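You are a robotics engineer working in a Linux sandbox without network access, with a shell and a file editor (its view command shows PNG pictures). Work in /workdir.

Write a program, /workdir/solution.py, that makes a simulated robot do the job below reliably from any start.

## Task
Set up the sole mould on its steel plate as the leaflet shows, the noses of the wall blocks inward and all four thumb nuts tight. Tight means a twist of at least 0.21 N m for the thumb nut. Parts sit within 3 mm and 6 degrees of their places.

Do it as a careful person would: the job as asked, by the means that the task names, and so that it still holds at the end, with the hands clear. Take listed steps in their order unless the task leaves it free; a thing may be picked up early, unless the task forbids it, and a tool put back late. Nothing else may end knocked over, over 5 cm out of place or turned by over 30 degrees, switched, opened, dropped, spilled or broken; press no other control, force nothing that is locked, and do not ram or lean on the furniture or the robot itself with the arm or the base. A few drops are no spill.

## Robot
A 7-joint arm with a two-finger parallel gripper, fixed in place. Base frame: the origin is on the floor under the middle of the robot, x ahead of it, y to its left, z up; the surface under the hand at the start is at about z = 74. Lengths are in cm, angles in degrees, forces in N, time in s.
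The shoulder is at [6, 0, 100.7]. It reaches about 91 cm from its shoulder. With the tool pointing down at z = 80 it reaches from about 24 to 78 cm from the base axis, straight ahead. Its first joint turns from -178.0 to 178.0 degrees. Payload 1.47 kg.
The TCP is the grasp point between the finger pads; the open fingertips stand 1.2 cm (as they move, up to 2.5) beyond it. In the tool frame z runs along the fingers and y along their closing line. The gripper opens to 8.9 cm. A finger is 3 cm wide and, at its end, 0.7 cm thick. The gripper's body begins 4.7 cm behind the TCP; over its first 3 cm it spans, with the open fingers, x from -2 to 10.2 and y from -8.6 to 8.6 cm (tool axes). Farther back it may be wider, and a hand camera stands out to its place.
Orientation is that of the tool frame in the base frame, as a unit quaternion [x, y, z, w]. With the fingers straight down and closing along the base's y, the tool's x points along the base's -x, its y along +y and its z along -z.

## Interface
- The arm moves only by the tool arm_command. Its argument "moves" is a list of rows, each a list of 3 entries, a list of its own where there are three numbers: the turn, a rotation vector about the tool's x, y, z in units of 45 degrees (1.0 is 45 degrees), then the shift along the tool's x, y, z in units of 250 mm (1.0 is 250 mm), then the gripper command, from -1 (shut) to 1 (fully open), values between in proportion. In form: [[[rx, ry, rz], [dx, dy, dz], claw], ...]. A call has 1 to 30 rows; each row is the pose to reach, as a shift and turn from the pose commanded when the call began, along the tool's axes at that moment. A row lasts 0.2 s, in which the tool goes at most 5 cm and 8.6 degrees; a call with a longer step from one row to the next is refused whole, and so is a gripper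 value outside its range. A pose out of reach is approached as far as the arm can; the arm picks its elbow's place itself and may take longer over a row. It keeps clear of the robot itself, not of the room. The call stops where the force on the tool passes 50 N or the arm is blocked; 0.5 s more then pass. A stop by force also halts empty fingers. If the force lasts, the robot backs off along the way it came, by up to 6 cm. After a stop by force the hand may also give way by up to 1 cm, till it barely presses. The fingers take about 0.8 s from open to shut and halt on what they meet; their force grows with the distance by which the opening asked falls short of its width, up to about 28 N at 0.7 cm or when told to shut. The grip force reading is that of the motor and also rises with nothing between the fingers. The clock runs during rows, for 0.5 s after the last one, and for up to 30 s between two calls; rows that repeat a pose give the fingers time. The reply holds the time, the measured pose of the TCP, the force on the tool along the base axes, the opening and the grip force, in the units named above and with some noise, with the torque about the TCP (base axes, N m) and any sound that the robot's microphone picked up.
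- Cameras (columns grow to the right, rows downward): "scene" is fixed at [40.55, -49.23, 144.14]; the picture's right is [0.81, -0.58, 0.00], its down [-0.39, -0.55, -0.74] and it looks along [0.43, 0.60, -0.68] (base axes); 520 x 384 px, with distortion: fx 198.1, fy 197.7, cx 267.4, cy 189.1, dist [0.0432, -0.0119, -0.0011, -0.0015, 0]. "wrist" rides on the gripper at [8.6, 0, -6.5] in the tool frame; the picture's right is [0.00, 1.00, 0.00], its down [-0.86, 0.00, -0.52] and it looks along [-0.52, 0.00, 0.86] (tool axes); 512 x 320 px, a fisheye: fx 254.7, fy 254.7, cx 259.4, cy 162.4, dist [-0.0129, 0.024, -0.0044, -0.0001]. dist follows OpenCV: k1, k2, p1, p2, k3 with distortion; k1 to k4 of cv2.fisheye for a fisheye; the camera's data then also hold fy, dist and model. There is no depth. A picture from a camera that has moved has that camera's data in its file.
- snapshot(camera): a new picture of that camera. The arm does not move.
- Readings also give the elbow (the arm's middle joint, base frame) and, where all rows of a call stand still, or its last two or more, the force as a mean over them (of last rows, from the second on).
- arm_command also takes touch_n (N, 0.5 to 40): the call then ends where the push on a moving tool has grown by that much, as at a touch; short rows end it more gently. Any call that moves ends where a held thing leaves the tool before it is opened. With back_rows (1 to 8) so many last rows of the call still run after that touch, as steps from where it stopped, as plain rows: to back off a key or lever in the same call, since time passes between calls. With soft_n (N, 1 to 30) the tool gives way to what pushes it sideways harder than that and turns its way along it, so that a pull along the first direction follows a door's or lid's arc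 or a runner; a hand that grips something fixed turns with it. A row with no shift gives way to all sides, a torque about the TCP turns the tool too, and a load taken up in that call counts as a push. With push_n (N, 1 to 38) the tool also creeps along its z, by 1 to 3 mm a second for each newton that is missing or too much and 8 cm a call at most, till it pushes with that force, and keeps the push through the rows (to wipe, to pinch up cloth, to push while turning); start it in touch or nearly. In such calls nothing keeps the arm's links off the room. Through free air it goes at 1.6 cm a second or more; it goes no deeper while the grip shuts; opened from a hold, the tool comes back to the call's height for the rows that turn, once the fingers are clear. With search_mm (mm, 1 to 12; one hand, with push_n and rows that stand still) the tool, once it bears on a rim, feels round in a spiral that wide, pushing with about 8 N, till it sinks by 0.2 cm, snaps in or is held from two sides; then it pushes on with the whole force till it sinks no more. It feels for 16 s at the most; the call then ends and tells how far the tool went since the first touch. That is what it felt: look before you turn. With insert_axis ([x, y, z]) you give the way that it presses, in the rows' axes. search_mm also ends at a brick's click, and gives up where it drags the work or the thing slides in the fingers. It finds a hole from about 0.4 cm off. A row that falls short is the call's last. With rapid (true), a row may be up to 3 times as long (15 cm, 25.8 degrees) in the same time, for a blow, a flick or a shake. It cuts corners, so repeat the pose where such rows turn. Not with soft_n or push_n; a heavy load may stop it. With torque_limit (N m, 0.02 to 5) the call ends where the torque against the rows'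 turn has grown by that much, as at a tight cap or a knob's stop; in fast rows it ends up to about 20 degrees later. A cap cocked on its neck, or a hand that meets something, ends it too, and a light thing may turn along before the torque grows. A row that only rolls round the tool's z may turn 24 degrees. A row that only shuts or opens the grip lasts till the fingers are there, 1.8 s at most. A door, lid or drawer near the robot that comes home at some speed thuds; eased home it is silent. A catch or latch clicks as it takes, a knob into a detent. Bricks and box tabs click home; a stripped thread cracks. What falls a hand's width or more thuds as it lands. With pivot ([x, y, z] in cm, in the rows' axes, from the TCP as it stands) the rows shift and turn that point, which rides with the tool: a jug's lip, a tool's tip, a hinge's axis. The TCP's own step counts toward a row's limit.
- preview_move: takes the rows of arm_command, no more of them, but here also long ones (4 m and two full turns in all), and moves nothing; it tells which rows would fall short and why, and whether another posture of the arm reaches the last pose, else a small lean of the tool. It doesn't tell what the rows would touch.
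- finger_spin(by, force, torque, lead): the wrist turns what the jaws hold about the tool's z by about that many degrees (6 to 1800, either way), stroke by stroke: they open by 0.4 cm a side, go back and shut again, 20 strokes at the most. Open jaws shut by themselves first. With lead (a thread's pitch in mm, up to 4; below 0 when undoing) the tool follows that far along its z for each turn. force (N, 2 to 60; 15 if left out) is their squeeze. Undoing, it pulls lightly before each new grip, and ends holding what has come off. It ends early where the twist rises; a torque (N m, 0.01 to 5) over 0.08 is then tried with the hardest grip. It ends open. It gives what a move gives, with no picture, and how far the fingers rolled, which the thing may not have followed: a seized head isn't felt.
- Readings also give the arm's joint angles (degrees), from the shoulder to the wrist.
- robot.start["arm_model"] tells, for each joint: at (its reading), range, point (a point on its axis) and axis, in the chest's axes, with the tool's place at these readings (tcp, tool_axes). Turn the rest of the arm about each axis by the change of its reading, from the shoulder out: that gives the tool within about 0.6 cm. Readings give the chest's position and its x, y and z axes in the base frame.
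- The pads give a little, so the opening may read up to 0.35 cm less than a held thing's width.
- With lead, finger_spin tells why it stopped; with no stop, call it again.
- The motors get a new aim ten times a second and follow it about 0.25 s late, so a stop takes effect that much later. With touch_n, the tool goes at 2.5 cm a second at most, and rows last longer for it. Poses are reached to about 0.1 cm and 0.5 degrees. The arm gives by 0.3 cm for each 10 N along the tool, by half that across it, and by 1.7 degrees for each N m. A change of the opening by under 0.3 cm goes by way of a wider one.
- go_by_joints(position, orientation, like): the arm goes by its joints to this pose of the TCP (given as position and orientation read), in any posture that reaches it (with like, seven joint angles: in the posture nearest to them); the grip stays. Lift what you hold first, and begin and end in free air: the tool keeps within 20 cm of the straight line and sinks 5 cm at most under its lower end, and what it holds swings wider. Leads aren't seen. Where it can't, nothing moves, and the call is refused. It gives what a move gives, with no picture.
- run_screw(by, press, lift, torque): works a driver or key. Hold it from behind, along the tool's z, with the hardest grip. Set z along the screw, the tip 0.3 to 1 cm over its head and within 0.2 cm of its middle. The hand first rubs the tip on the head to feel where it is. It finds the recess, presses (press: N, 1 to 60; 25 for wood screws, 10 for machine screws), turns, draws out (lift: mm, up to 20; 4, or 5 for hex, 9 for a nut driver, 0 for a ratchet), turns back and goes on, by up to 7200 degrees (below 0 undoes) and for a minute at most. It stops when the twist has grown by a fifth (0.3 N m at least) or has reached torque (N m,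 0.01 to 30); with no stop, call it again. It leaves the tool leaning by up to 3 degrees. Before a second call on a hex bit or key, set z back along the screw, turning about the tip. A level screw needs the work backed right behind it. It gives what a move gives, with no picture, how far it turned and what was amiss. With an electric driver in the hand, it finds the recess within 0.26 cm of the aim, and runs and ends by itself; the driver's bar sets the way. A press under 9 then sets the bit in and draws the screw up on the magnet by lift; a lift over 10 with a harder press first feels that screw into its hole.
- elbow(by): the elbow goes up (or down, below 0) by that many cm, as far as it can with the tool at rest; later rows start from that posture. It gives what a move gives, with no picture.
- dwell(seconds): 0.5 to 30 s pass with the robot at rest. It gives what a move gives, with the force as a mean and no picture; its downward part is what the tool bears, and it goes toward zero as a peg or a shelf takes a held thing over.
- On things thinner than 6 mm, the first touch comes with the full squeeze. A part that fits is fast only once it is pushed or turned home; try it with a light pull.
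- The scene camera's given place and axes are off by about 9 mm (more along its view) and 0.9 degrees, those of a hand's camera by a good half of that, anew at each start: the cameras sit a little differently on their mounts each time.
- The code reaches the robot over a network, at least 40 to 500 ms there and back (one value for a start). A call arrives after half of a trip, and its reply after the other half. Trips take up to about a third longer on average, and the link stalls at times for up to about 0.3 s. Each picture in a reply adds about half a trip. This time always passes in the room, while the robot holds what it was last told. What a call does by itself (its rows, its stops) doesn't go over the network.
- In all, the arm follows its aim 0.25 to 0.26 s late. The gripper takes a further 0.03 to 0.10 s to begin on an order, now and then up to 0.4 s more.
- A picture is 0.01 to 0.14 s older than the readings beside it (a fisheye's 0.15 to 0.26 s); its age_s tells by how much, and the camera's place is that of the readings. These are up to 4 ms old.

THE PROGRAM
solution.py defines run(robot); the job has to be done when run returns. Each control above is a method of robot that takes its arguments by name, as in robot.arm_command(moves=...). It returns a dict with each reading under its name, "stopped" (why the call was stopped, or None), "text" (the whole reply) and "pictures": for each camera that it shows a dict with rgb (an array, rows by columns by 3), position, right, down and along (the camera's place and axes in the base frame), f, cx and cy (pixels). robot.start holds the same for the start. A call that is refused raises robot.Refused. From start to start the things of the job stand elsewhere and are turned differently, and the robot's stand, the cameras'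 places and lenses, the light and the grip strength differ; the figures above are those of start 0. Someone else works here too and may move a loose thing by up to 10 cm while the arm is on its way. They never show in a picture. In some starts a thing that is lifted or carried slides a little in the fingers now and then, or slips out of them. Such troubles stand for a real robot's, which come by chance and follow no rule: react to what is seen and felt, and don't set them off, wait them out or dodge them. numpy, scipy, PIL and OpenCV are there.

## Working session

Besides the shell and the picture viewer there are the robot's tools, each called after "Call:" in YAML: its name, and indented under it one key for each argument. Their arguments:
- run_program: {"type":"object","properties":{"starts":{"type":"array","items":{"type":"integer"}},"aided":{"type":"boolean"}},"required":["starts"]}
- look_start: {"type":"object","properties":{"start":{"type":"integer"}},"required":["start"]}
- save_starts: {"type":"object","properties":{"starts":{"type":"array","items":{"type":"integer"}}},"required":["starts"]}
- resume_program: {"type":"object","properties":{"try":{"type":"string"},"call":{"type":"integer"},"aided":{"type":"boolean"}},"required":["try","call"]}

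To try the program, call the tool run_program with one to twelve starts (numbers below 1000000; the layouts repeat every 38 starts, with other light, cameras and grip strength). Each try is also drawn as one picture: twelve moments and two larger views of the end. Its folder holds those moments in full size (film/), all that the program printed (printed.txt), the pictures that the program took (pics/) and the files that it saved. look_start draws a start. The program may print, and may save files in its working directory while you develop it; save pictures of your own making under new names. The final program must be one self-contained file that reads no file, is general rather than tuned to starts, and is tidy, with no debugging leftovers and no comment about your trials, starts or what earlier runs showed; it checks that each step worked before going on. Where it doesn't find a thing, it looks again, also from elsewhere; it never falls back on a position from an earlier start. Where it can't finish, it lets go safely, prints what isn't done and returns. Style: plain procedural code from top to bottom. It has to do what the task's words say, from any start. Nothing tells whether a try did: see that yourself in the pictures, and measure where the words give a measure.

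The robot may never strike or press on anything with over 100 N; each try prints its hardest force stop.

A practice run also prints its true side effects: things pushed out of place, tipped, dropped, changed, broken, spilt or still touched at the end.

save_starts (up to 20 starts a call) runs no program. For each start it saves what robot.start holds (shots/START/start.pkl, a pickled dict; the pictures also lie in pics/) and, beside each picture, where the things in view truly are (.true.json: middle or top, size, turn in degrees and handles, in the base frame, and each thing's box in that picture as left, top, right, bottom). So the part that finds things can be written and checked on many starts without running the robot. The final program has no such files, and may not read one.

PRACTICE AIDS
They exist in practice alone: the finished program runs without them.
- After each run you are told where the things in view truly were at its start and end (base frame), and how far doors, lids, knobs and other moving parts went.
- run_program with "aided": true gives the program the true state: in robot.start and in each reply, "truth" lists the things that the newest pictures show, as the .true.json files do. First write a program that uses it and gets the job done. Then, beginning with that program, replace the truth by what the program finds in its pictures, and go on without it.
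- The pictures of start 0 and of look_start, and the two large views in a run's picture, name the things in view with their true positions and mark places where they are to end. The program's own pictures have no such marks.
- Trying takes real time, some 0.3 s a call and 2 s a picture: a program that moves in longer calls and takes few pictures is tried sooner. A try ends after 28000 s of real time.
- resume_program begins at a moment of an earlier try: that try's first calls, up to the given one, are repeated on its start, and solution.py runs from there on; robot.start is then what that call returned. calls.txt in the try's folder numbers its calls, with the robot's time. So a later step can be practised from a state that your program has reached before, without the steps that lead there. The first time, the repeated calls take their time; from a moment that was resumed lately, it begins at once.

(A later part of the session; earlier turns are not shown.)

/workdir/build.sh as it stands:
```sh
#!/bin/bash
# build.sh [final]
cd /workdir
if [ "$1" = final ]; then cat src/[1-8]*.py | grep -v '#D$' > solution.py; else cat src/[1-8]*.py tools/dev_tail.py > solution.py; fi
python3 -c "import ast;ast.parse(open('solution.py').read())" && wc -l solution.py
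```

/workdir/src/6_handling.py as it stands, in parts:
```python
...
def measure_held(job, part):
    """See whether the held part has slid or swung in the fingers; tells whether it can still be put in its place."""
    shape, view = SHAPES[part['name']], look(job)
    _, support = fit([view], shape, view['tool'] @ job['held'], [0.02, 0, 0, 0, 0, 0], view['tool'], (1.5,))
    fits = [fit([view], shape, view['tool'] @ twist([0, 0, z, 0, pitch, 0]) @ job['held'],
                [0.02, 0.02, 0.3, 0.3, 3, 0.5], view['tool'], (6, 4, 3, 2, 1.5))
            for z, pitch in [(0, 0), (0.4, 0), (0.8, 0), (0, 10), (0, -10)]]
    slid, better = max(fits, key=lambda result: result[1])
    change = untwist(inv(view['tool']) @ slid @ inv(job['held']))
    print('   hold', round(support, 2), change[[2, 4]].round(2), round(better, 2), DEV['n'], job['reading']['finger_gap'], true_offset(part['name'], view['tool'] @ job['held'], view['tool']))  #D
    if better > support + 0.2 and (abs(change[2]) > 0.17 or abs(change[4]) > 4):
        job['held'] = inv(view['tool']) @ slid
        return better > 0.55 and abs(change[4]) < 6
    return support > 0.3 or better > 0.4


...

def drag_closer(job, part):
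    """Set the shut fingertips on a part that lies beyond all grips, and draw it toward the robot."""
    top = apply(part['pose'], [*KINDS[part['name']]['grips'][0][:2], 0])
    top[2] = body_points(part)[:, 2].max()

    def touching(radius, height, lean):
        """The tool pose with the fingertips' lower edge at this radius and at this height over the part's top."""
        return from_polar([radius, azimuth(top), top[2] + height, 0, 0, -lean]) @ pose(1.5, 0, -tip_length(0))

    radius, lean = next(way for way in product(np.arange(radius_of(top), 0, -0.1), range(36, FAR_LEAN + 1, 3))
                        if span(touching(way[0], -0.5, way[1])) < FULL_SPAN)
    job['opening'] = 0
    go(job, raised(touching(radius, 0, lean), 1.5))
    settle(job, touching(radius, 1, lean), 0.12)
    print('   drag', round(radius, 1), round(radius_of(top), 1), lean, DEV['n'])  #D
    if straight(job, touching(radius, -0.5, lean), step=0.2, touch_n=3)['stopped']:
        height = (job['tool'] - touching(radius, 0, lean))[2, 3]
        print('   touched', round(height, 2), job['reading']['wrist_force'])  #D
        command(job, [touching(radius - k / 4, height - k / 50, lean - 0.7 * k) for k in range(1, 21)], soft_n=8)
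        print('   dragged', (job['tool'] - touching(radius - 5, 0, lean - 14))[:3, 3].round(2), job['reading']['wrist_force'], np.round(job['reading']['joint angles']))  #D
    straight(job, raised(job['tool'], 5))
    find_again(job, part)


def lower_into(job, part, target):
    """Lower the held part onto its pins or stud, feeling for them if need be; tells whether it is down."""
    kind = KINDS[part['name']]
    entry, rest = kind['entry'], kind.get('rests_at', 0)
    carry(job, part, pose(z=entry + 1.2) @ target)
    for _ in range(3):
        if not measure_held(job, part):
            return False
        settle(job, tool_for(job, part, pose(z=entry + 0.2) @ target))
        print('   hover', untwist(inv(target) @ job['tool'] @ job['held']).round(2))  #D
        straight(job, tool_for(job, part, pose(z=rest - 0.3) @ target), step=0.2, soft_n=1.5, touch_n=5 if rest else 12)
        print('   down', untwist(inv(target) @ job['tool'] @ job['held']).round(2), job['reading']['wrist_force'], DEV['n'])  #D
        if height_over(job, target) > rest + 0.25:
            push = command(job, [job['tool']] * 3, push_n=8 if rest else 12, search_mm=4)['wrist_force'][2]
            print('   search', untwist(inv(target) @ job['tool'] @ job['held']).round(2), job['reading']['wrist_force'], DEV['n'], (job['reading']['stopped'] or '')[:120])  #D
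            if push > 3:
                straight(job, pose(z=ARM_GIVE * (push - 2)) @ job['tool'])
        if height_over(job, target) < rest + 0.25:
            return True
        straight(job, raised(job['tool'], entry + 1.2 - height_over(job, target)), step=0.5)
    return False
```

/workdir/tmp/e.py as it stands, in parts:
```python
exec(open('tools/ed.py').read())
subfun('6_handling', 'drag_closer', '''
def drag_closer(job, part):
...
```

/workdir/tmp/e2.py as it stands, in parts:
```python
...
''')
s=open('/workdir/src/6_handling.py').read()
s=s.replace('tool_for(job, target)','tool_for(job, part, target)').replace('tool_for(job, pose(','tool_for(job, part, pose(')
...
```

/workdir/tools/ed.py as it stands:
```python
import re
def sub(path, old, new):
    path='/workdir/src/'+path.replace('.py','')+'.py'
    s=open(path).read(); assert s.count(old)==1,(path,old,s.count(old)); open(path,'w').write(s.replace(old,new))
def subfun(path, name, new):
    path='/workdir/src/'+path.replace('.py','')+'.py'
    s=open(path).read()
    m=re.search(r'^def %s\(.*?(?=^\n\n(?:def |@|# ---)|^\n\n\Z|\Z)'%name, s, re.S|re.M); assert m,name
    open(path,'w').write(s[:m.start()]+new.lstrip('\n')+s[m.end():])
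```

```bash
cd /workdir; cat src/1_geometry.py src/2_things.py src/4_motion.py
```

```text
"""Set up the sole mould: sole bed, arch pad, heel and toe pads, wall blocks, covers, thumb nuts.

Lengths are in cm and angles in degrees. A pose is a 4 x 4 matrix. The frame of a part
has its origin under the part's middle; that of the plate lies on the plate's top, with
x toward the toe. The dict called job carries the robot and all that is known so far.
"""
from functools import cache
from itertools import product

import cv2
import numpy as np
from numpy.linalg import inv, norm
from scipy.optimize import least_squares
from scipy.spatial import KDTree
from scipy.spatial.transform import Rotation


class GiveUp(Exception):
    """A step cannot be finished."""


class Slipped(Exception):
    """The held part has left the fingers."""


# ---------------------------------------------------------------- poses and outlines

def wrap(angle):
    return (angle + 180) % 360 - 180


def twist(six):
    """The pose with this shift and this rotation vector."""
    matrix = np.eye(4)
    matrix[:3, :3] = Rotation.from_rotvec(six[3:], degrees=True).as_matrix()
    matrix[:3, 3] = six[:3]
    return matrix


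def untwist(matrix):
    return np.r_[matrix[:3, 3], Rotation.from_matrix(matrix[:3, :3]).as_rotvec(degrees=True)]


def pose(x=0, y=0, z=0, yaw=0):
    cos, sin = np.cos(np.radians(yaw)), np.sin(np.radians(yaw))
    return np.array([[cos, -sin, 0, x], [sin, cos, 0, y], [0, 0, 1, z], [0, 0, 0, 1]], float)


def apply(matrix, points):
    return np.asarray(points, float) @ matrix[:3, :3].T + matrix[:3, 3]


def turned_about(point, rotation):
    return pose(*point) @ twist([0, 0, 0, *rotation]) @ inv(pose(*point))


def yaw_of(matrix):
    return np.degrees(np.arctan2(matrix[1, 0], matrix[0, 0]))


def tilt_of(matrix):
    return np.degrees(np.arccos(min(1, abs(matrix[2, 2]))))


def ring(x, y, radius, count=20):
    angle = np.arange(count) * 2 * np.pi / count
    return np.c_[x + radius * np.cos(angle), y + radius * np.sin(angle)]


def box(x0, x1, y0, y1):
    (x0, x1), (y0, y1) = sorted((x0, x1)), sorted((y0, y1))
    return np.array([(x0, y0), (x1, y0), (x1, y1), (x0, y1)], float)


def rounded(x, half_x, half_y, radius):
    corners = []
    for quarter, (side_x, side_y) in enumerate([(1, 1), (-1, 1), (-1, -1), (1, -1)]):
        angle = np.radians(90 * quarter + np.linspace(2, 88, 5))
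        corners.append(np.c_[x + side_x * (half_x - radius) + radius * np.cos(angle),
                             side_y * (half_y - radius) + radius * np.sin(angle)])
    return np.vstack(corners)


def mirrored(half):
    """The counter-clockwise outline made of this half and its mirror image in the x axis."""
    half = np.array(half, float)
    whole = np.vstack([half, half[half[:, 1] != 0][::-1] * [1, -1]])
    return whole if cv2.contourArea(whole.astype(np.float32), True) > 0 else whole[::-1]


def corners_of(low, high):
    return np.array([(x, y, z) for x in (low[0], high[0]) for y in (low[1], high[1]) for z in (low[2], high[2])])


TOP, FOOT, UPRIGHT, ON_TOP, UNDER = range(5)
RELIEF_CELL = 0.04


def solid(prisms, holes=(), pockets=(), feet=(), bevel=0.0, step=0.2):
    """Points on the edges, and a height map, of upright prisms (outline, low, high) with holes, pockets and feet."""
    height = max(high for _, _, high in prisms)
    prisms = [(outline, low + bevel, high - 0.7 * bevel) for outline, low, high in prisms]
    loops = [(outline, low, high, [(TOP, high), (FOOT, low)] if high > low else [(ON_TOP, high)], 0.15 * bevel)
             for outline, low, high in prisms]
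    loops += [(hole[::-1], 0, 0, [(ON_TOP, height), (UNDER, 0)], 0) for hole in holes]
    loops += [(pocket[::-1], 0, 0, [(ON_TOP, height)], 0) for pocket in pockets]
    loops += [(foot, 0, 0, [(UNDER, 0)], 0) for foot in feet]
    rows = []
    for outline, low, high, levels, inset in loops:
        sides = np.roll(outline, -1, 0) - outline
        along = sides / norm(sides, axis=1, keepdims=True)
        outward = along[:, ::-1] * [1, -1]
        for i, corner in enumerate(outline):
            count = max(1, round(norm(sides[i]) / step))
            for share in (np.arange(count) + 0.5) / count:
                point = corner + share * sides[i] - inset * outward[i]
                rows += [[*point, z, *along[i], 0, *outward[i], *outward[i], high - low, sort] for sort, z in levels]
            for z in np.arange(low + step, high - step / 2, step):
                rows.append([*corner, z, 0, 0, 1, *outward[i], *outward[i - 1], high - low, UPRIGHT])
    rows = np.array(rows)
    extent = np.abs(rows[:, :2]).max(0) + 0.5
    relief = np.zeros((2 * extent[::-1] / RELIEF_CELL).astype(int), np.float32)
    for outline, _, high in sorted(prisms, key=lambda prism: prism[2]) + [(pocket, 0, 0) for pocket in pockets]:
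        cv2.fillPoly(relief, [np.round((outline + extent) / RELIEF_CELL).astype(np.int32)], float(high))
    heights = relief.copy()
    for hole in holes:
        cv2.fillPoly(heights, [np.round((hole + extent) / RELIEF_CELL).astype(np.int32)], 0)
    heights = heights[::3, ::3]
    face = np.argwhere(heights > 0)[:, ::-1] * 3 * RELIEF_CELL - extent
    return dict(points=rows[:, :3], along=rows[:, 3:6], outward=rows[:, 6:8], outward_before=rows[:, 8:10],
                wall=rows[:, 10], sort=rows[:, 11], height=height, extent=extent, outline=prisms[0][0],
                radius=norm(rows[:, :2], axis=1).max(), relief=cv2.erode(relief, np.ones((5, 5))), face=face,
                body=np.vstack([rows[:, :3], np.c_[face, heights[heights > 0]][::11]]))


# ---------------------------------------------------------------- the things of the job

BENCH_Z = 74.0
PLATE_THICKNESS = 1.4
PLATE_HALF = np.array([17.0, 10.0])
POSTS = [(x, y) for y in (7.0, -7.0) for x in (-8.8, 8.8)]
LABELS = [box(-16.1, -11.5, -9.1, -7.5), box(11.5, 16.1, -9.1, -7.5)]
RIBS = [box(x - 0.22, x + 0.22, 5.24 * side, 9.1 * side) for x in (-6.9, -2.3, 2.3, 6.9) for side in (1, -1)]
RIBS += [box(-7.12, 7.12, 8.87 * side, 9.39 * side) for side in (1, -1)]
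PINS = [(x, y * side, height) for side in (1, -1) for x, y, height in
        [(-13.9, 1.4, 2.0), (13.9, 2.1, 2.0), (-4.6, 7.6, 1.4), (0, 7.6, 1.4), (4.6, 7.6, 1.4)]]
PINS += [(-8, 0, 0.8), (6, 0, 0.8)]
PLATE = solid([(label, 0, 0) for label in LABELS] + [(rib, 0, 0.8) for rib in RIBS]
              + [(ring(x, y, 0.39, 12), 0, height) for x, y, height in PINS]
              + [(ring(x, y, 0.9), 0, 2.75) for x, y in POSTS]
              + [(ring(x, y, 0.37, 12), 2.75, 4.75) for x, y in POSTS], step=0.25)

SOLE = mirrored([(-11.05, 0), (-10.9, 0.85), (-10.5, 1.6), (-10, 2.15), (-9, 2.73), (-8, 2.9), (-7, 2.88),
                 (-6, 2.8), (-5, 2.68), (-4, 2.55), (-3, 2.48), (-2, 2.52), (-1, 2.65), (0, 2.83), (1, 3.05),
                 (2, 3.27), (3, 3.5), (4, 3.7), (5, 3.73), (6, 3.6), (7, 3.38), (8, 3.03), (9, 2.55),
                 (10, 1.85), (10.6, 1.15), (10.95, 0.5), (11.05, 0)]) - [0.09, 0]
HEEL = mirrored([(-3.83, 3.13), (-0.05, 4.86), (3.8, 4.86), (3.8, 3.36), (2.9, 3.2), (2.0, 2.83), (1.25, 2.25),
                 (0.68, 1.5), (0.38, 0.75), (0.28, 0)])
TOE = mirrored([(3.83, 3.13), (0.05, 4.86), (-3.8, 4.86), (-3.8, 3.28), (-2.9, 3.0), (-2.0, 2.52), (-1.25, 1.9),
                (-0.68, 1.2), (-0.36, 0.55), (-0.26, 0)])


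def wall_block(length, hue, x):
    """A wall block with its nose toward -x."""
    half = length / 2
    outline = mirrored([(half, 1.99), (0.6 - half, 1.99), (-half, 1.2)])
    return dict(shape=solid([(outline, 0, 2.8)], [ring(half - 1.15, 0, 0.46)], bevel=0.15), hue=hue, period=360,
                grips=[(0, 0, 90), (0.3, 0, 0)], tips=1.55, entry=1.75,
                places=[pose(x, side * (8.75 - half), 0, side * 90) for side in (1, -1)])


def pad(outline, hue, side, hole_y):
    """A pad that is hollow toward the plate's middle; it can be gripped by its middle, back, horns or shoulders."""
    grips = [(side * 1.5, 0, 90), (side * 3.15, 0, 0), (side * -3.4, 4, 0), (side * -3.4, -4, 0),
             (side * -0.9, 3.8, side * -32), (side * -0.9, -3.8, side * 32)]
    holes = [ring(side * 2.1, y, 0.46) for y in (hole_y, -hole_y)]
    return dict(shape=solid([(outline, 0, 2.8)], holes, bevel=0.15), hue=hue, period=360,
                grips=grips, tips=1.55, entry=2.35, places=[pose(side * 11.8)])


# The kinds of part, in the order of the leaflet.
#   period:   the turn after which a part looks the same (0: round)
#   lies_at:  the heights over the bench at which it is sought
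#   grips:    (x, y, yaw), closing along their own y; the first one suits the plate
#   tips:     the height of the fingertips over the part's foot
#   entry:    the height over its place at which it meets pins or rims
#   rests_at: the height to which it then sinks
KINDS = {
    'sole bed': dict(shape=solid([(SOLE, 0, 1.3)], [ring(-8, 0, 0.46), ring(6, 0, 0.46)],
                                 [rounded(-1.8, 2.27, 1.47, 0.8)], bevel=0.05),
                     shade='dark', period=360, grips=[(-2.7, 0, 0), (-8, 0, 0), (1, 0, 0)], tips=0.3, entry=1.15,
                     places=[pose()]),
    'arch pad': dict(shape=solid([(rounded(0, 2.2, 1.4, 0.7), 0, 1.4)], bevel=0.22), shade='white', period=180,
                     grips=[(0, 0, 0), (0, 0, 90)], tips=0.85, entry=0.8, places=[pose(-1.8, 0, 0.5)]),
    'heel pad': pad(HEEL, 46, -1, 1.4),
    'toe pad': pad(TOE, 22, 1, 2.1),
    'red wall block': wall_block(5.3, 1, -4.6),
    'blue wall block': wall_block(5.4, 222, 0),
    'green wall block': wall_block(4.6, 132, 4.6),
    'slotted cover': dict(shape=solid([(rounded(0, 10.39, 1.59, 0.4), 0, 0.8)],
                                      [ring(-8.8, 0, 0.46), ring(8.8, 0, 0.46), rounded(0, 6.6, 0.49, 0.47)],
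                                      bevel=0.08),
                          shade='steel', period=180, lies_at=[1.0, 0], grips=[(0, 0, 0), (4, 0, 0), (-4, 0, 0)],
                          tips=0.2, entry=2.0, places=[pose(0, y, 2.8) for y in (7, -7)]),
    'thumb nut': dict(shape=solid([(ring(0, 0, 1.35, 36), 0.45, 1.5)], [ring(0, 0, 0.42)], feet=[ring(0, 0, 0.8)],
                                  bevel=0.06),
                      hue=42, period=0, grips=[(0, 0, yaw) for yaw in range(0, 180, 15)], tips=0.42, entry=1.2,
                      rests_at=0.7, places=[pose(x, y, 3.6) for x, y in POSTS]),
}
ONE_SIDED = ('sole bed', 'thumb nut')
SHAPES = {name: kind['shape'] for name, kind in KINDS.items()}
SHAPES['cover rest'] = solid([(box(-8, 8, -1.8, 1.8), 0, 0.2)] + [(box(x, x + 1, -1.8, 1.8), 0.2, 1) for x in (-8, 7)])


def middle_of(part):
    return apply(part['pose'], [0, 0, SHAPES[part['name']]['height'] / 2])


def turned_over(part):
    return dict(part, pose=turned_about(middle_of(part), 180 * part['pose'][:3, 0]) @ part['pose'])


def body_points(part):
    return apply(part['pose'], SHAPES[part['name']]['body'])


# ---------------------------------------------------------------- moving

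SHOULDER = np.array([6.0, 0.0, 100.7])
UPPER_ARM, FOREARM = 29.77, 35.12
FULL_GAP = 8.9
LEAST_SPAN = 15.5
EASY_SPAN = 62.5
FULL_SPAN = 64.5
STRAIGHT_ELBOW = 18
CLEAR_HEIGHT = BENCH_Z + 16
DOWN = twist([0, 0, 0, 0, 180, 0])


def note(job, reply):
    job['reading'] = reply
    job['tool'] = np.eye(4)
    job['tool'][:3, :3], job['tool'][:3, 3] = Rotation.from_quat(reply['orientation']).as_matrix(), reply['position']
    if job['held'] is not None and (reply['finger_gap'] < 0.8 or 'left the tool' in (reply['stopped'] or '')):
        raise Slipped
    return reply


def look(job):
    picture = job['robot'].snapshot(camera='wrist')['pictures']['wrist']
    view = make_view(picture, job['reading']['finger_gap'], job['mount'])
    job['tool'] = view['tool']
    return view


def azimuth(point):
    return np.degrees(np.arctan2(point[1], point[0] - SHOULDER[0]))


def radius_of(point):
    return norm(point[:2] - SHOULDER[:2])


def to_polar(tool):
    """A tool pose as radius and azimuth about the shoulder, height, roll (about that of the last joint) and lean."""
    level = pose(yaw=-azimuth(tool[:3, 3])) @ tool
    axis = np.cross([0, 0, -1], level[:3, 2])
    lean = axis * tilt_of(tool) / max(norm(axis), 1e-9)
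    roll = -yaw_of(twist([0, 0, 0, *-lean]) @ level)
    return np.array([radius_of(tool[:3, 3]), azimuth(tool[:3, 3]), tool[2, 3], roll, lean[0], lean[1]])


def from_polar(polar):
    radius, bearing, z, roll, lean_x, lean_y = polar
    return pose(*SHOULDER[:2], 0, bearing) @ twist([radius, 0, z, lean_x, lean_y, 0]) @ pose(yaw=180 - roll) @ DOWN


def wrist_of(tool):
    """Where the wrist is, from the shoulder, at this tool pose."""
    flange = apply(tool, [0, 0, -24.7]) - SHOULDER
    across = flange - (flange @ tool[:3, 2]) * tool[:3, 2]
    return flange - 7.6 * across / norm(across)


def span(tool):
    """How far the arm must stretch for this tool pose; the straight arm spans 64.9."""
    return norm(wrist_of(tool))


def wrist_bend(tool):
    """About how far the wrist is bent down at this tool pose; near 0 it would flip over."""
    wrist = wrist_of(tool)
    inner = np.arccos(np.clip((wrist @ wrist + FOREARM ** 2 - UPPER_ARM ** 2) / (2 * norm(wrist) * FOREARM), -1, 1))
    lean = np.arcsin(tool[:2, 2] @ wrist[:2] / norm(wrist[:2]))
    return 77.25 + np.degrees(np.arcsin(wrist[2] / norm(wrist)) - inner - lean)


def leaned_into_reach(tool, point, limit):
    """The tool pose, leaned outward about this point as little as lets the arm span it."""
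    axis = pose(yaw=azimuth(point))[:3, 1]
    for angle in np.arange(0, 45, 0.25):
        leaned = turned_about(point, -angle * axis) @ tool
        if span(leaned) <= limit:
            break
    return leaned


def raised(tool, height):
    """The tool pose that much higher, drawn toward the shoulder where the arm would not span it."""
    tool = pose(z=height) @ tool
    while span(tool) > FULL_SPAN:
        tool[:3, 3] -= 0.1 * pose(yaw=azimuth(tool[:3, 3]))[:3, 0]
    return tool


def clearance(tool, gap, points):
    """The least distance of the hand from these points (below 0 where one is inside it)."""
    local = apply(inv(tool), points)
    local[:, 1] = np.abs(local[:, 1])
    least = 10.0
    for low, high in hand_boxes(gap):
        beyond = np.maximum(low - local, local - high)
        least = (norm(np.maximum(beyond, 0), axis=1) + np.minimum(beyond.max(1), 0)).min(initial=least)
    return least


def command(job, poses, **options):
    """Run through these tool poses in one call."""
    steps = [untwist(inv(job['tool']) @ tool) for tool in poses]
    claw = 2 * job['opening'] / FULL_GAP - 1
    moves = [[(step[3:] / 45).tolist(), (step[:3] / 25).tolist(), float(claw)] for step in steps]
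    return note(job, job['robot'].arm_command(moves=moves, **options))


def straight(job, goal, step=2.0, **options):
    """A short move along a line."""
    start, change = job['tool'], untwist(inv(job['tool']) @ goal)
    count = int(min(28, max(1, np.ceil(norm(change[:3]) / step), np.ceil(norm(change[3:]) / 6))))
    return command(job, [start @ twist(change * k / count) for k in [*range(1, count + 1), count]], **options)


def empty_hand_lift(tool):
    """How much an empty hand at this pose must rise to pass over everything."""
    return max(0, CLEAR_HEIGHT - tool[2, 3])


def travel(job, goal, lift):
    """A move round the shoulder, raised by lift(pose), that keeps the last joint within its range."""
    for _ in range(6):
        start, end = to_polar(job['tool']), to_polar(goal)
        joint = job['reading']['joint angles'][6]
        start[3] = joint + wrap(start[3] - joint)
        for count in range(1, 200):
            shares = np.r_[0, np.cumsum(np.minimum(np.minimum(np.arange(1, count + 1), np.arange(count, 0, -1)), 3))]
            path = [from_polar(start + (end - start) * share / shares[-1]) for share in shares[1:]]
            path = [job['tool']] + [raised(tool, lift(tool)) for tool in path]
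            steps = np.array([untwist(inv(a) @ b) for a, b in zip(path, path[1:])])
            if norm(steps[:, :3], axis=1).max() < 4.5 and norm(steps[:, 3:], axis=1).max() < 8:
                break
        if command(job, (path[1:] + path[-1:])[:22])['stopped']:
            return False
        if count < 22:
            return True
    return False


def untwine(job):
    """In free air, bring an arm whose elbow has wandered sideways or past straight back into its plain posture."""
    joints, polar = job['reading']['joint angles'], to_polar(job['tool'])
    if abs(joints[2]) > 20 or joints[3] < STRAIGHT_ELBOW or abs(joints[4]) > 80:
        plain = [polar[1], joints[1], 0, max(joints[3], 2 * STRAIGHT_ELBOW), 0, wrist_bend(job['tool']), polar[3]]
        orientation = Rotation.from_matrix(job['tool'][:3, :3]).as_quat()
        try:
            note(job, job['robot'].go_by_joints(position=job['tool'][:3, 3].tolist(), orientation=orientation.tolist(),
                                                like=np.array(plain).tolist()))
        except job['robot'].Refused:
            note(job, job['robot'].elbow(by=12))
        print('   untwine', np.round(joints), np.round(plain), np.round(job['reading']['joint angles']), DEV['n'])  #D


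def settle(job, goal, tolerance=0.06):
    """Take up what is left of the way to a nearby goal; tells whether the tool is about there."""
    for attempt in range(4):
        left = untwist(inv(job['tool']) @ goal)
        if attempt == 3 or norm(left[:3]) < tolerance and norm(left[3:]) < 7 * tolerance:
            return norm(left[:3]) < 0.4 and norm(left[3:]) < 2
        straight(job, goal)


def go(job, goal, lift=empty_hand_lift):
    """Rise by lift(pose), cross over short of the bench's back, and come down to the goal."""
    for extra in (0, 5):
        if lift(job['tool']) + extra > 0.5:
            straight(job, raised(job['tool'], lift(job['tool']) + extra), step=3)
        if job['reading']['joint angles'][3] < STRAIGHT_ELBOW:
            untwine(job)
        start, end = to_polar(job['tool']), to_polar(raised(goal, lift(goal) + extra))
        corners = [[job['inner'], *polar[1:5], max(polar[5], -30)] for polar in (start, end)
                   if polar[0] > job['inner'] + 3 and abs(start[1] - end[1]) > 12]
        if all(travel(job, from_polar(polar), lift) for polar in corners + [end]):
            if job['held'] is None:
                untwine(job)
            if lift(goal) + extra > 0.05:
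                straight(job, goal)
            return
    raise GiveUp('the way of the arm is blocked')


def set_opening(job, opening):
    job['opening'] = opening
    return command(job, [job['tool']] * 2)


def view_pose(job, target, distance, roll, lean):
    """A tool pose, leaned outward as near to lean as suits the arm, from which the camera looks at the target."""
    tools = []
    for angle in sorted(range(-10, 70), key=lambda angle: abs(angle - lean)):
        tool = from_polar([radius_of(target), azimuth(target), 0, roll, 0, -angle])
        tools.append(pose(*target - apply(tool @ CAMERA_IN_TOOL, [0, 0, distance])) @ tool)
    return min(tools, key=lambda tool: max(0, span(tool) - EASY_SPAN, LEAST_SPAN + 5 - span(tool),
                                           18 - wrist_bend(tool), 5 * (2 - clearance(tool, FULL_GAP, job['tall']))))
```

```bash
cd /workdir; grep -h '^ *hold ' runs/02[5-9]*/log.txt runs/03*/log.txt | awk '{print}' | head -5; grep -h ' hold ' runs/028*/log.txt | python3 -c "
import sys,re
for l in sys.stdin:
    m=re.search(r'hold ([\d.]+) \[\s*([-\d.e]+)\s+([-\d.e]+)\s*\] ([\d.]+)',l)
    if m:
        s,z,p,b=map(float,m.groups())
        if b>s+0.12 and (abs(z)>0.17 or abs(p)>4): print(l.rstrip())
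"
```

```text
   hold 0.72 [ 0.01 -0.08] 0.82 55 3.21 TRUE [ 0.1 -0.  -0. ] yaw 0 tilt 0
   hold 0.87 [-0.17  4.92] 0.87 74 2.79 TRUE [ 0.1 -0.1  0. ] yaw 0 tilt 4
   hold 0.02 [0.07 7.21] 0.78 94 2.61 TRUE [ 0.1 -0.1  0.3] yaw 0 tilt 11
   hold 0.8 [-0.08  0.26] 0.9 55 3.2 TRUE [ 0.  -0.1  0. ] yaw 0 tilt 0
   hold 0.82 [-0.13  3.92] 0.93 77 2.82 TRUE [-0. -0.  0.] yaw 0 tilt 4
   hold 0.24 [0.2  0.02] 0.91 243 5.33
   hold 0.19 [0.37 0.04] 0.96 260 5.42
   hold 0.2 [ 0.38 -0.21] 0.85 357 4.61
   hold 0.46 [-0.36  4.06] 0.68 79 2.8
   hold 0.68 [ 0.38 -5.45] 1.0 86 2.8
   hold 0.37 [-0.51  5.32] 0.59 76 2.8
   hold 0.41 [-0.18  0.25] 0.56 160 4.5
```

```bash
cd /workdir; python3 - <<'E'
exec(open('tools/ed.py').read())
s=open('src/6_handling.py').read()
a=s.index('def drag_closer'); b=s.index('def lower_into')
open('tools/drag_closer_old.py','w').write(s[a:b])
open('src/6_handling.py','w').write(s[:a]+s[b:])
sub('6_handling', """    if better > support + 0.2 and (abs(change[2]) > 0.17 or abs(change[4]) > 4):
""", """    # Parts slide away from the hand; a seeming move toward it is mostly the inner edge of a bevel.
    margin = 0.2 if change[2] > -0.17 else 0.4
    if better > support + margin and (abs(change[2]) > 0.17 or abs(change[4]) > 4):
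""")
E
./build.sh final; awk 'length>120' solution.py; python3 -m pyflakes solution.py 2>&1 | head; cp solution.py tmp/final_candidate.py; ./build.sh; cat src/3_vision.py
```

```text
1470 solution.py
python3.13: No module named pyflakes
1546 solution.py
# ---------------------------------------------------------------- seeing

CAMERA_IN_TOOL = pose(8.63, 0, -6.49, 90) @ twist([0, 0, 0, -31.12, 0, 0])
LOOK_ALIKE_TURNS = [(0, 0, 180), (0, 0, 90), (0, 0, -90), (180, 0, 0)]


def tip_length(gap):
    """How far the fingertips stand beyond the TCP at this opening."""
    return np.sqrt(5.5 ** 2 - (gap / 2 - 0.9) ** 2) - 2.97


def hand_boxes(gap):
    """Fingers, knuckles, body and camera as boxes: lowest and highest x, |y| and z in the tool frame."""
    inner, tip = gap / 2, tip_length(gap)
    return np.array([[(-1.5, inner, tip - 4), (1.5, inner + 0.85, tip)],
                     [(-1.5, inner, tip - 4), (1.5, inner + 1.25, tip - 1.4)],
                     [(-2, inner, tip - 6), (2, inner + 2.2, tip - 3.7)],
                     [(-1.7, inner + 1, tip - 6), (1.7, inner + 4.5, tip - 4.6)],
                     [(-3, 0, -25), (3, 8.6, -4.7)],
                     [(0, 0, -14), (11, 3.5, -4.7)]])


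def sample(image, x, y):
    rows = len(x)
    if rows == 0:
        return np.zeros(x.shape + image.shape[2:])
    values = cv2.remap(image, np.float32(x).reshape(rows, -1), np.float32(y).reshape(rows, -1), cv2.INTER_LINEAR)
    return values.reshape(x.shape + image.shape[2:])


def project(view, points):
    lens = view['lens']
    local = apply(inv(view['camera']), points)
    radius = np.hypot(local[..., 0], local[..., 1]) + 1e-9
    angle = np.arctan2(radius, local[..., 2])
    scale = angle * np.polyval([*lens['dist'][::-1], 1], np.minimum(angle, 1.5) ** 2) / radius
    return np.stack([lens['cx'] + lens['f'] * scale * local[..., 0],
                     lens['cy'] + lens['fy'] * scale * local[..., 1]], -1)


def sight_lines(lens, pixels):
    """Unit vectors, in the camera's axes, through these pixels."""
    plane = (pixels - [lens['cx'], lens['cy']]) / [lens['f'], lens['fy']]
    radius = angle = norm(plane, axis=1) + 1e-9
    for _ in range(8):
        angle = radius / np.polyval([*lens['dist'][::-1], 1], angle ** 2)
    return np.c_[plane * (np.sin(angle) / radius)[:, None], np.cos(angle)]


def make_view(picture, gap, mount):
    """A picture of the hand camera, balanced to grey, with its poses and a mask of what the fingers leave clear."""
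    given = np.eye(4)
    axes = np.array([picture['right'], picture['down'], picture['along']]).T
    given[:3, :3], given[:3, 3] = Rotation.from_matrix(axes).as_matrix(), picture['position']
    image = picture['rgb'].astype(np.float32)
    greyish = image[(image.min(2) > 0.75 * image.max(2)) & (image.min(2) > 60)]
    if len(greyish) > 1000:
        image *= 150 / np.median(greyish, axis=0)
    view = dict(given=given, camera=given @ mount, tool=given @ inv(CAMERA_IN_TOOL), lens=picture, image=image)
    clear = np.zeros(image.shape[:2], np.uint8)
    cv2.circle(clear, (round(picture['cx']), round(picture['cy'])), round(1.07 * picture['f']), 1, -1)
    for side in (1, -1):
        for low, high in hand_boxes(gap)[:4]:
            corners = apply(view['tool'], corners_of(low, high) * [1, side, 1])
            cv2.fillConvexPoly(clear, cv2.convexHull(np.int32(project(view, corners))), 0)
    view['clear'] = cv2.erode(clear, np.ones((7, 7)), borderValue=0).astype(np.float32)
    return view


def facing_edges(shape, eye, chosen):
    """Which of the chosen edge points face this place (or these places), given in the shape's frame."""
    sort, toward = shape['sort'][chosen], eye[..., None, :] - shape['points'][chosen]
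    facing = (toward[..., :2] * shape['outward'][chosen]).sum(-1)
    facing_before = (toward[..., :2] * shape['outward_before'][chosen]).sum(-1)
    broad = 255 * shape['wall'][chosen] * facing / (toward ** 2).sum(-1) > 3.5
    near_side = np.isin(sort, (TOP, ON_TOP)) == (toward[..., 2] > 0)
    return np.select([sort == UPRIGHT, sort >= ON_TOP, near_side],
                     [facing * facing_before < 0, near_side, (facing <= 0) | broad], facing > 0)


def visible_edges(shape, eye):
    """The edge points that face this place and are not hidden by the shape itself."""
    chosen = np.flatnonzero(facing_edges(shape, eye, slice(None)))
    if eye[2] < shape['height'] + 3:
        return chosen
    points = shape['points'][chosen]
    toward = eye - points
    shares = np.outer((shape['height'] - points[:, 2]) / toward[:, 2], np.linspace(0, 1, int(10 * shape['height'])))
    rays = points[:, None] + toward[:, None] * shares[..., None]
    cells = (rays[..., :2] + shape['extent']) / RELIEF_CELL
    return chosen[(sample(shape['relief'], cells[..., 0], cells[..., 1]) < rays[..., 2] + 0.05).all(1)]


def seek_edges(view, points, along, reach):
    """For each point the nearest strong edge within reach pixels: its pixel, its normal and its contrast."""
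    pixels = project(view, points)
    tangent = project(view, points + 0.01 * along) - pixels
    tangent /= norm(tangent, axis=1, keepdims=True) + 1e-12
    normal = tangent[:, ::-1] * [1, -1]
    offsets = np.arange(-reach - 1, reach + 1.01, 0.25)
    grid = (pixels[:, None, None] + normal[:, None, None] * offsets[:, None, None]
            + tangent[:, None, None] * np.array([-1.2, -0.4, 0.4, 1.2])[:, None])
    profile = sample(view['image'], grid[..., 0], grid[..., 1]).mean(2)
    slope, offsets = norm(profile[:, 6:] - profile[:, :-6], axis=2), offsets[3:-3]
    middle = slope[:, 1:-1]
    merit = ((middle >= slope[:, :-2]) & (middle > slope[:, 2:])) * np.sqrt(middle)
    best = (merit * np.exp(-0.5 * (offsets[1:-1] / reach) ** 2)).argmax(1) + 1
    before, peak, after = (slope[np.arange(len(best)), best + k] for k in (-1, 0, 1))
    found = (merit.max(1) > 0) & (peak > 9)
    shift = offsets[best] + 0.125 * (before - after) / np.minimum(before - 2 * peak + after, -1e-6)
    return pixels + normal * (shift * found)[:, None], normal, peak * found


def fit(views, shape, start, slack, pivot=None, reaches=(4, 3, 2, 1.5), top_only=False):
    """Move a shape till its edges lie on those in the views; gives its pose and the share of edge points that do.

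    slack tells how far it may shift and turn in the axes of pivot, reaches how far off an edge is sought in each round.
    """
    pivot = start if pivot is None else pivot
    units = np.diag(slack)[np.flatnonzero(slack)]

    def moved(values):
        return pivot @ twist(values @ units) @ inv(pivot) @ start

    def misses(values):
        placed = moved(values)
        return np.concatenate([((project(view, apply(placed, points)) - pixels) * normal).sum(1)
                               for view, points, pixels, normal, _ in matches])

    values = np.zeros(len(units))
    for reach in reaches:
        placed, matches = moved(values), []
        for view in views:
            chosen = visible_edges(shape, apply(inv(placed), view['camera'][:3, 3]))
            chosen = chosen[np.isin(shape['sort'][chosen], (TOP, ON_TOP)) | (not top_only)]
            chosen = chosen[sample(view['clear'], *project(view, apply(placed, shape['points'][chosen])).T) > 0.5]
            if len(chosen) > 0:
                points, along = shape['points'][chosen], shape['along'][chosen] @ placed[:3, :3].T
                matches.append((view, points, *seek_edges(view, apply(placed, points), along, reach)))
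        if sum(len(match[1]) for match in matches) < 20:
            return start, 0.0
        contrast = np.concatenate([match[4] for match in matches])
        miss = misses(values)
        slopes = np.array([misses(values + 1e-3 * unit) - miss for unit in np.eye(len(units))]).T / 1e-3
        step = np.zeros(len(units))
        for spread in reach * np.array([1, 0.6, 0.35, 0.35, 0.35, 0.35, 0.35, 0.35]):
            weight = np.minimum(contrast / 40, 1) / (1 + ((miss + slopes @ step) / spread) ** 2) ** 2
            step = -np.linalg.solve(slopes.T @ (slopes * weight[:, None]) + np.eye(len(units)),
                                    slopes.T @ (weight * miss) + values)
        values += step
    return moved(values), np.mean((contrast > 0) & (np.abs(misses(values)) < 0.9))


def from_above(views, frame, half, cell):
    """The xy plane of frame, out to half, as the views show it, and a mask of where they do."""
    x, y = np.meshgrid(*(np.arange(-h, h + cell / 2, cell) for h in half))
    points = apply(frame, np.stack([x, y, 0 * x], -1))
    image, best = np.full(x.shape + (3,), 150, np.float32), np.zeros(x.shape)
    for view in views:
        u, v = np.moveaxis(project(view, points), -1, 0)
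        toward = view['camera'][:3, 3] - points
        merit = (sample(view['clear'], u, v) > 0.5) * toward[..., 2] / norm(toward, axis=2) ** 3
        merit[toward[..., 2] < 0.45 * norm(toward, axis=2)] = 0
        image[merit > best] = sample(view['image'], u, v)[merit > best]
        best = np.maximum(best, merit)
    return image, best > 0


def ramp(values, low, high):
    return np.clip((values - low) / (high - low), 0, 1).astype(np.float32)


def likeness(image, kind, cell):
    """How much each pixel of a picture from above looks like the top of this kind, from 0 to 1."""
    hue, saturation, value = cv2.split(cv2.cvtColor(image, cv2.COLOR_RGB2HSV))
    if 'hue' in kind:
        tolerance = 14 if kind['hue'] < 90 else 35
        tinted = ramp(np.abs(wrap(hue - kind['hue'])), 1.5 * tolerance, 0.7 * tolerance) * ramp(saturation, 0.15, 0.35)
        glinting = 0.9 * ramp(value, 180, 205) * ramp(saturation, 0.5, 0.4)
        return np.maximum(tinted, glinting) if kind['period'] == 0 else tinted
    grey = ramp(saturation, 0.45, 0.3)
    if kind['shade'] == 'dark':
        return grey * ramp(value, 115, 90)
    if kind['shade'] == 'steel':
        return grey * ramp(value, 45, 65)
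    around = cv2.medianBlur(np.uint8(np.clip(value * 0.7, 1, 255)), 2 * int(4.5 / cell) + 1) / 0.7
    return grey * ramp(value / around, 1.04, 1.16)


def correlate(image, points, weights, yaw, cell):
    """At each pixel, the weighted mean of the image over these points, turned by yaw and moved there."""
    cells = np.round(points @ pose(yaw=yaw)[:2, :2].T / cell).astype(int)
    half = np.abs(cells).max(0)
    kernel = np.zeros(2 * half[::-1] + 1, np.float32)
    np.add.at(kernel, tuple((cells + half).T[::-1]), weights / len(points))
    return cv2.filter2D(image, -1, kernel, borderType=cv2.BORDER_CONSTANT)


def best_places(score_at, yaws, frame, half, cell, apart, count):
    """The highest peaks of score_at(yaw), at least apart from each other, as (pose, score)."""
    best, best_yaw = score_at(yaws[0]), yaws[0]
    for yaw in yaws[1:]:
        score = score_at(yaw)
        best, best_yaw = np.maximum(best, score), np.where(score > best, yaw, best_yaw)
    best_yaw = np.broadcast_to(best_yaw, best.shape)
    places = []
    for _ in range(count):
        row, column = np.unravel_index(best.argmax(), best.shape)
        places.append((frame @ pose(column * cell - half[0], row * cell - half[1], 0, best_yaw[row, column]),
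                       best[row, column]))
        cv2.circle(best, (int(column), int(row)), int(apart / cell), -1.0, -1)
    return places


def find_plate(view, yaws):
    """The plate's pose by its dark ribs and white labels, and how well they match."""
    frame, half, cell = pose(*view['camera'][:2, 3], BENCH_Z + PLATE_THICKNESS + 0.3), (45, 45), 0.25
    image, seen = from_above([view], frame, half, cell)
    grey = np.log(cv2.GaussianBlur(image.mean(2), (0, 0), 0.6) + 10)
    seen = cv2.erode(np.uint8(seen), np.ones((9, 9)))
    dark = ramp(cv2.morphologyEx(grey, cv2.MORPH_BLACKHAT, np.ones((9, 9))), 0.1, 0.5) * seen
    light = ramp(cv2.morphologyEx(grey, cv2.MORPH_TOPHAT, np.ones((13, 13))), 0.1, 0.4) * seen
    dark, light = (cv2.GaussianBlur(layer, (0, 0), 0.8) for layer in (dark, light))
    ribs, labels, bare = (solid([(outline, 0, 1) for outline in outlines])['face']
                          for outlines in (RIBS, LABELS, [box(-12, 12, 1.5, 4), box(-12, 12, -4, -1.5)]))

    def score_at(yaw):
        return (correlate(dark, ribs, 1, yaw, cell) - correlate(dark + light, bare, 1, yaw, cell)
                + 0.4 * correlate(light, labels, 1, yaw, cell))

    placed, score = best_places(score_at, yaws, frame, half, cell, 10, 1)[0]
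    return pose(z=-0.3) @ placed, score


def edge_directions(image, known, blur):
    """The doubled direction of the picture's gradient as two layers, of length about 1 on an edge."""
    smooth = cv2.GaussianBlur(image, (0, 0), 0.7)
    across, down = cv2.Sobel(smooth, -1, 1, 0) / 8, cv2.Sobel(smooth, -1, 0, 1) / 8
    direction = ((across + 1j * down) ** 2).sum(2) / ((across ** 2 + down ** 2).sum(2) + 40) * known
    return [cv2.GaussianBlur(np.float32(part), (0, 0), blur) for part in (direction.real, direction.imag)]


def guess_upright(views, kind, frame, half, count):
    """Poses and scores at which a kind's top shows best, standing on frame's xy plane within half of its origin."""
    shape = kind['shape']
    cell = np.clip(max(shape['radius'] / 22, max(half) / 150), 0.12, 0.25)
    wider = np.add(half, shape['radius'] + 0.5)
    image, seen = from_above(views, frame @ pose(z=shape['height']), wider, cell)
    like = likeness(image, kind, cell) * seen
    real, imaginary = edge_directions(image, cv2.erode(np.uint8(seen), np.ones((7, 7))), 0.6)
    rim = np.isin(shape['sort'], (TOP, ON_TOP))
    rim_points, rim_direction = shape['points'][rim, :2], (shape['outward'][rim] @ [1, 1j]) ** 2
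    x, y = np.meshgrid(*(np.arange(-h, h + cell / 2, cell) for h in wider))
    allowed = np.float32((np.abs(x) <= half[0]) & (np.abs(y) <= half[1]))

    def score_at(yaw):
        weights = rim_direction * np.exp(2j * np.radians(yaw))
        edges = (correlate(real, rim_points, weights.real, yaw, cell)
                 + correlate(imaginary, rim_points, weights.imag, yaw, cell))
        return edges * correlate(like, shape['face'], 1, yaw, cell) * allowed

    yaws = np.arange(0, max(kind['period'], 1), min(8, np.degrees(2.5 * cell / shape['radius'])))
    return best_places(score_at, yaws, frame, wider, cell, max(2.5, 0.35 * shape['radius']), count)


def find_upright(views, name, frame, half, count):
    """Parts of this name that stand on the xy plane of frame within half of its origin."""
    kind, found = KINDS[name], []
    for guess, score in guess_upright(views, kind, frame, half, count):
        if score > 0.35:
            fits = [fit(views, kind['shape'], guess @ pose(yaw=yaw), [1, 1, 0, 0, 0, 10 * bool(kind['period'])])
                    for yaw in ((0, 90, 180, 270) if 'block' in name else (0,))]
            placed, support = max(fits, key=lambda result: result[1])
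            found.append(dict(name=name, pose=placed, support=support, score=score, failed=[]))
    return found


def match_poses(views, layers, shape, poses):
    """For many poses at once, how well the shape's edges and colour agree with the views."""
    chosen = np.arange(0, len(shape['points']), len(shape['points']) // 90 | 1)
    inside = np.pad(shape['face'][::len(shape['face']) // 20], ((0, 0), (0, 1)), constant_values=0.6 * shape['height'])
    turns, shifts = poses[:, :3, :3].transpose(0, 2, 1), poses[:, None, :3, 3]
    points, along = shape['points'][chosen] @ turns + shifts, shape['along'][chosen] @ turns
    edges, edge_count, colour, colour_count = np.zeros((4, len(poses)))
    for view, layer in zip(views, layers):
        pixels = project(view, points)
        tangent = (project(view, points + 0.02 * along) - pixels) @ [1, 1j]
        tangent = (tangent / (np.abs(tangent) + 1e-9)) ** 2
        found = sample(layer, pixels[..., 0], pixels[..., 1])
        shows = found[..., 3] * facing_edges(shape, ((view['camera'][:3, 3] - shifts) @ poses[:, :3, :3])[:, 0], chosen)
        edges -= (shows * (found[..., 0] * tangent.real + found[..., 1] * tangent.imag)).sum(1)
        edge_count += shows.sum(1)
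        found = sample(layer, *np.moveaxis(project(view, inside @ turns + shifts), -1, 0))
        colour += (found[..., 2] * found[..., 3]).sum(1)
        colour_count += found[..., 3].sum(1)
    return (0.15 + edges / (edge_count + 15)) * colour / (colour_count + 5)


def jittered(poses, shape, count, shift, swing, random):
    """Count copies of each pose; all but the first are shifted and swung at random (their ends by about swing)."""
    middle = np.array([0, 0, shape['height'] / 2])
    x, y, z = np.maximum(np.abs(shape['points'] - middle).max(0), shape['radius'] / 2)
    changes = np.tile(np.eye(4), (len(poses) * count, 1, 1))
    turns = random.normal(0, swing, (len(changes), 3)) / [max(y, z), max(x, z), max(x, y)]
    changes[:, :3, :3] = Rotation.from_rotvec(turns).as_matrix()
    changes[:, :3, 3] = middle - changes[:, :3, :3] @ middle + random.normal(0, shift, (len(changes), 3))
    changes[::count] = np.eye(4)
    return np.repeat(poses, count, 0) @ changes


def outside_of(parts, points):
    """Which of these points lie in none of the parts."""
    outside = np.ones(len(points), bool)
    for part in parts:
        shape, local = SHAPES[part['name']], apply(inv(part['pose']), points)
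        top = sample(shape['relief'], *((local[:, :2] + shape['extent']) / RELIEF_CELL).T)
        outside &= (top == 0) | (local[:, 2] < -0.3) | (local[:, 2] > top + 0.3)
    return outside


def evidence(view, kind, others, tall, blur):
    """A view as layers: edge directions, likeness to a kind (halved on known things of its colour), clear mask."""
    like = likeness(view['image'], kind, 0.11)
    covered = np.zeros_like(like)
    for pixel in project(view, tall).astype(int).tolist():
        cv2.circle(covered, pixel, 7, 1, -1)
    like *= 1 - covered / 2
    for other in others:
        shape, covered = SHAPES[other['name']], np.zeros_like(like)
        for z in np.linspace(0, shape['height'], 6):
            outline = apply(other['pose'], np.pad(shape['outline'], ((0, 0), (0, 1)), constant_values=z))
            cv2.fillPoly(covered, [np.int32(project(view, outline))], 1)
        if (like * covered).sum() > 0.3 * covered.sum():
            like *= 1 - covered / 2
    edges = edge_directions(view['image'], view['clear'], blur)
    return np.dstack([*edges, cv2.GaussianBlur(like, (0, 0), blur), view['clear']])


def find_anyhow(views, name, spot, half, others, tall):
    """The part of this name, if any, that lies in whatever way near a spot on the bench and is none of the others."""
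    kind, shape, random = KINDS[name], SHAPES[name], np.random.default_rng()
    middle = np.array([0, 0, shape['height'] / 2])
    coarse, fine = ([evidence(view, kind, others, tall, blur) for view in views] for blur in (3, 1.2))

    def merits(poses, layers):
        middles = poses[:, :3, :3] @ middle + poses[:, :3, 3]
        return match_poses(views, layers, shape, poses) * outside_of(others, middles)

    seeds = np.array([guess for view in views for z in (0, 1.6, 3.2, 4.8) for guess, _ in
                      guess_upright([view], kind, pose(*spot) @ pose(z=z), half, 2 + 2 * len(kind['places']))])
    starts = []
    for count, shift, swing in [(30, 0.4, 0.7), (150, min(1, shape['radius'] / 4), 2.4)]:
        poses = jittered(seeds, shape, count, shift, swing, random)
        for layers, keep, spreads in [(coarse, 80, (0.6, 0.5, 0.4, 0.3)), (fine, 30, (0.2, 0.12, 0.07))]:
            poses = poses[np.argsort(-merits(poses, layers))[:keep]]
            for spread in spreads:
                trials = jittered(poses, shape, 30, 0.7 * spread, spread, random)
                poses = trials[30 * np.arange(len(poses)) + merits(trials, layers).reshape(-1, 30).argmax(1)]
        poses = poses[np.argsort(-merits(poses, fine))]
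        starts += [*poses[:3], *(poses[0] @ turned_about(middle, turn) for turn in LOOK_ALIKE_TURNS)]
    fits = [fit(views, shape, start, [0.5, 0.5, 0.5, 10, 10, 10 * bool(kind['period'])]) for start in starts]
    poses, support = (np.array(column) for column in zip(*fits))
    scores = merits(poses, fine)
    best = int(np.argmax(scores * support))
    print('   ANYHOW', name, untwist(poses[best]).round(1), 'tilt', round(tilt_of(poses[best])), round(scores[best], 2), round(support[best], 2), best)  #D
    if scores[best] < 0.3 or support[best] < 0.45:
        return []
    part = dict(name=name, pose=poses[best], support=support[best], score=scores[best], failed=[])
    return [turned_over(part) if poses[best, 2, 2] < 0 and name not in ONE_SIDED else part]


def match_features(views):
    """For each two views, their given camera poses and the sight lines to the features that both show."""
    sift = cv2.SIFT_create(900, contrastThreshold=0.02)
    features = []
    for view in views:
        grey = cv2.cvtColor(view['lens']['rgb'], cv2.COLOR_RGB2GRAY)
        grey, clear = (cv2.resize(layer, None, fx=2, fy=2, interpolation=cv2.INTER_CUBIC)
                       for layer in (grey, np.uint8(view['clear'])))
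        points, descriptors = sift.detectAndCompute(grey, clear)
        if len(points) > 20:
            pixels = np.array([point.pt for point in points]) / 2 - 0.375
            features.append((view['given'], sight_lines(view['lens'], pixels), descriptors))
    pairs = []
    for i, (given_a, lines_a, descriptors_a) in enumerate(features):
        for given_b, lines_b, descriptors_b in features[:i]:
            good = [best for best, second in cv2.BFMatcher().knnMatch(descriptors_a, descriptors_b, k=2)
                    if best.distance < 0.65 * second.distance]
            if len(good) >= 5 and norm((given_a - given_b)[:3, 3]) > 4:
                pairs.append((given_a, lines_a[[match.queryIdx for match in good]],
                              given_b, lines_b[[match.trainIdx for match in good]]))
    return pairs


def calibrate_mount(pairs):
    """How the camera truly sits on the hand: so that the sight lines to features seen twice meet."""
    def misses(six):
        pixels = [np.asarray(six) * 0.5]
        for given_a, lines_a, given_b, lines_b in pairs:
            a, b = given_a @ twist(six), given_b @ twist(six)
            base = (b - a)[:3, 3]
            normal_a, normal_b = np.cross(base, lines_a @ a[:3, :3].T), np.cross(base, lines_b @ b[:3, :3].T)
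            pixels.append(255 * (normal_a * (lines_b @ b[:3, :3].T)).sum(1)
                          / np.sqrt((normal_a ** 2 + normal_b ** 2).sum(1) + 1e-9))
        return np.concatenate(pixels)

    six = np.zeros(6)
    for spread in (4, 1.5, 0.4):
        six = least_squares(misses, six, loss='cauchy', f_scale=spread, xtol=1e-4).x
    return twist(six)


def triangulate(pairs, mount):
    """The places of the features whose sight lines meet."""
    places = []
    for given_a, lines_a, given_b, lines_b in pairs:
        a, b = given_a @ mount, given_b @ mount
        lines_a, lines_b, base = lines_a @ a[:3, :3].T, lines_b @ b[:3, :3].T, (b - a)[:3, 3]
        normal = np.cross(lines_a, lines_b)
        sine = norm(normal, axis=1) + 1e-9
        depth = (np.cross(base, lines_b) * normal).sum(1) / sine ** 2
        good = (np.abs(normal @ base) < 0.1 * sine) & (sine > 0.12) & (depth > 10)
        places.append((a[:3, 3] + lines_a * depth[:, None])[good])
    return np.vstack(places)


def leaflet_points(features, frame):
    """Points all over the leaning leaflet, from the printed features that stand high behind the plate."""
    local = apply(inv(frame), features)
    high = np.unique(np.round(local[(local[:, 2] > 2) & (local[:, 1] > 12) & (np.abs(local[:, 0]) < 35)], 0), axis=0)
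    high = high[KDTree(high).query_ball_point(high, 4, return_length=True) >= 5] if len(high) else high
    if len(high) < 20:
        return np.zeros((0, 3))
    plane = least_squares(lambda p: p[0] + high[:, ::2] @ p[1:] - high[:, 1], [np.median(high[:, 1]), 0, 0],
                          loss='cauchy')
    x = high[np.abs(plane.fun) < 1, 0]
    grid = np.mgrid[x.min() - 3:x.max() + 3.5:1.0, 0:27:1.0].reshape(2, -1).T
    return apply(frame, np.c_[grid[:, 0], plane.x[0] + grid @ plane.x[1:], grid[:, 1]])


def bin_points(views, frame):
    """Points that look red in all views that show them: the bin."""
    grid = apply(frame, np.mgrid[-70:70:1.5, -10:50:1.5, 3.5:13:1.5].reshape(3, -1).T)
    seen, red = np.zeros((2, len(grid)))
    for view in views:
        u, v = project(view, grid).T
        clear = sample(view['clear'], u, v) > 0.5
        seen += clear
        red += clear * sample(likeness(view['image'], KINDS['red wall block'], 1), u, v)
    return grid[(seen >= 2) & (red > 0.75 * seen)]
```

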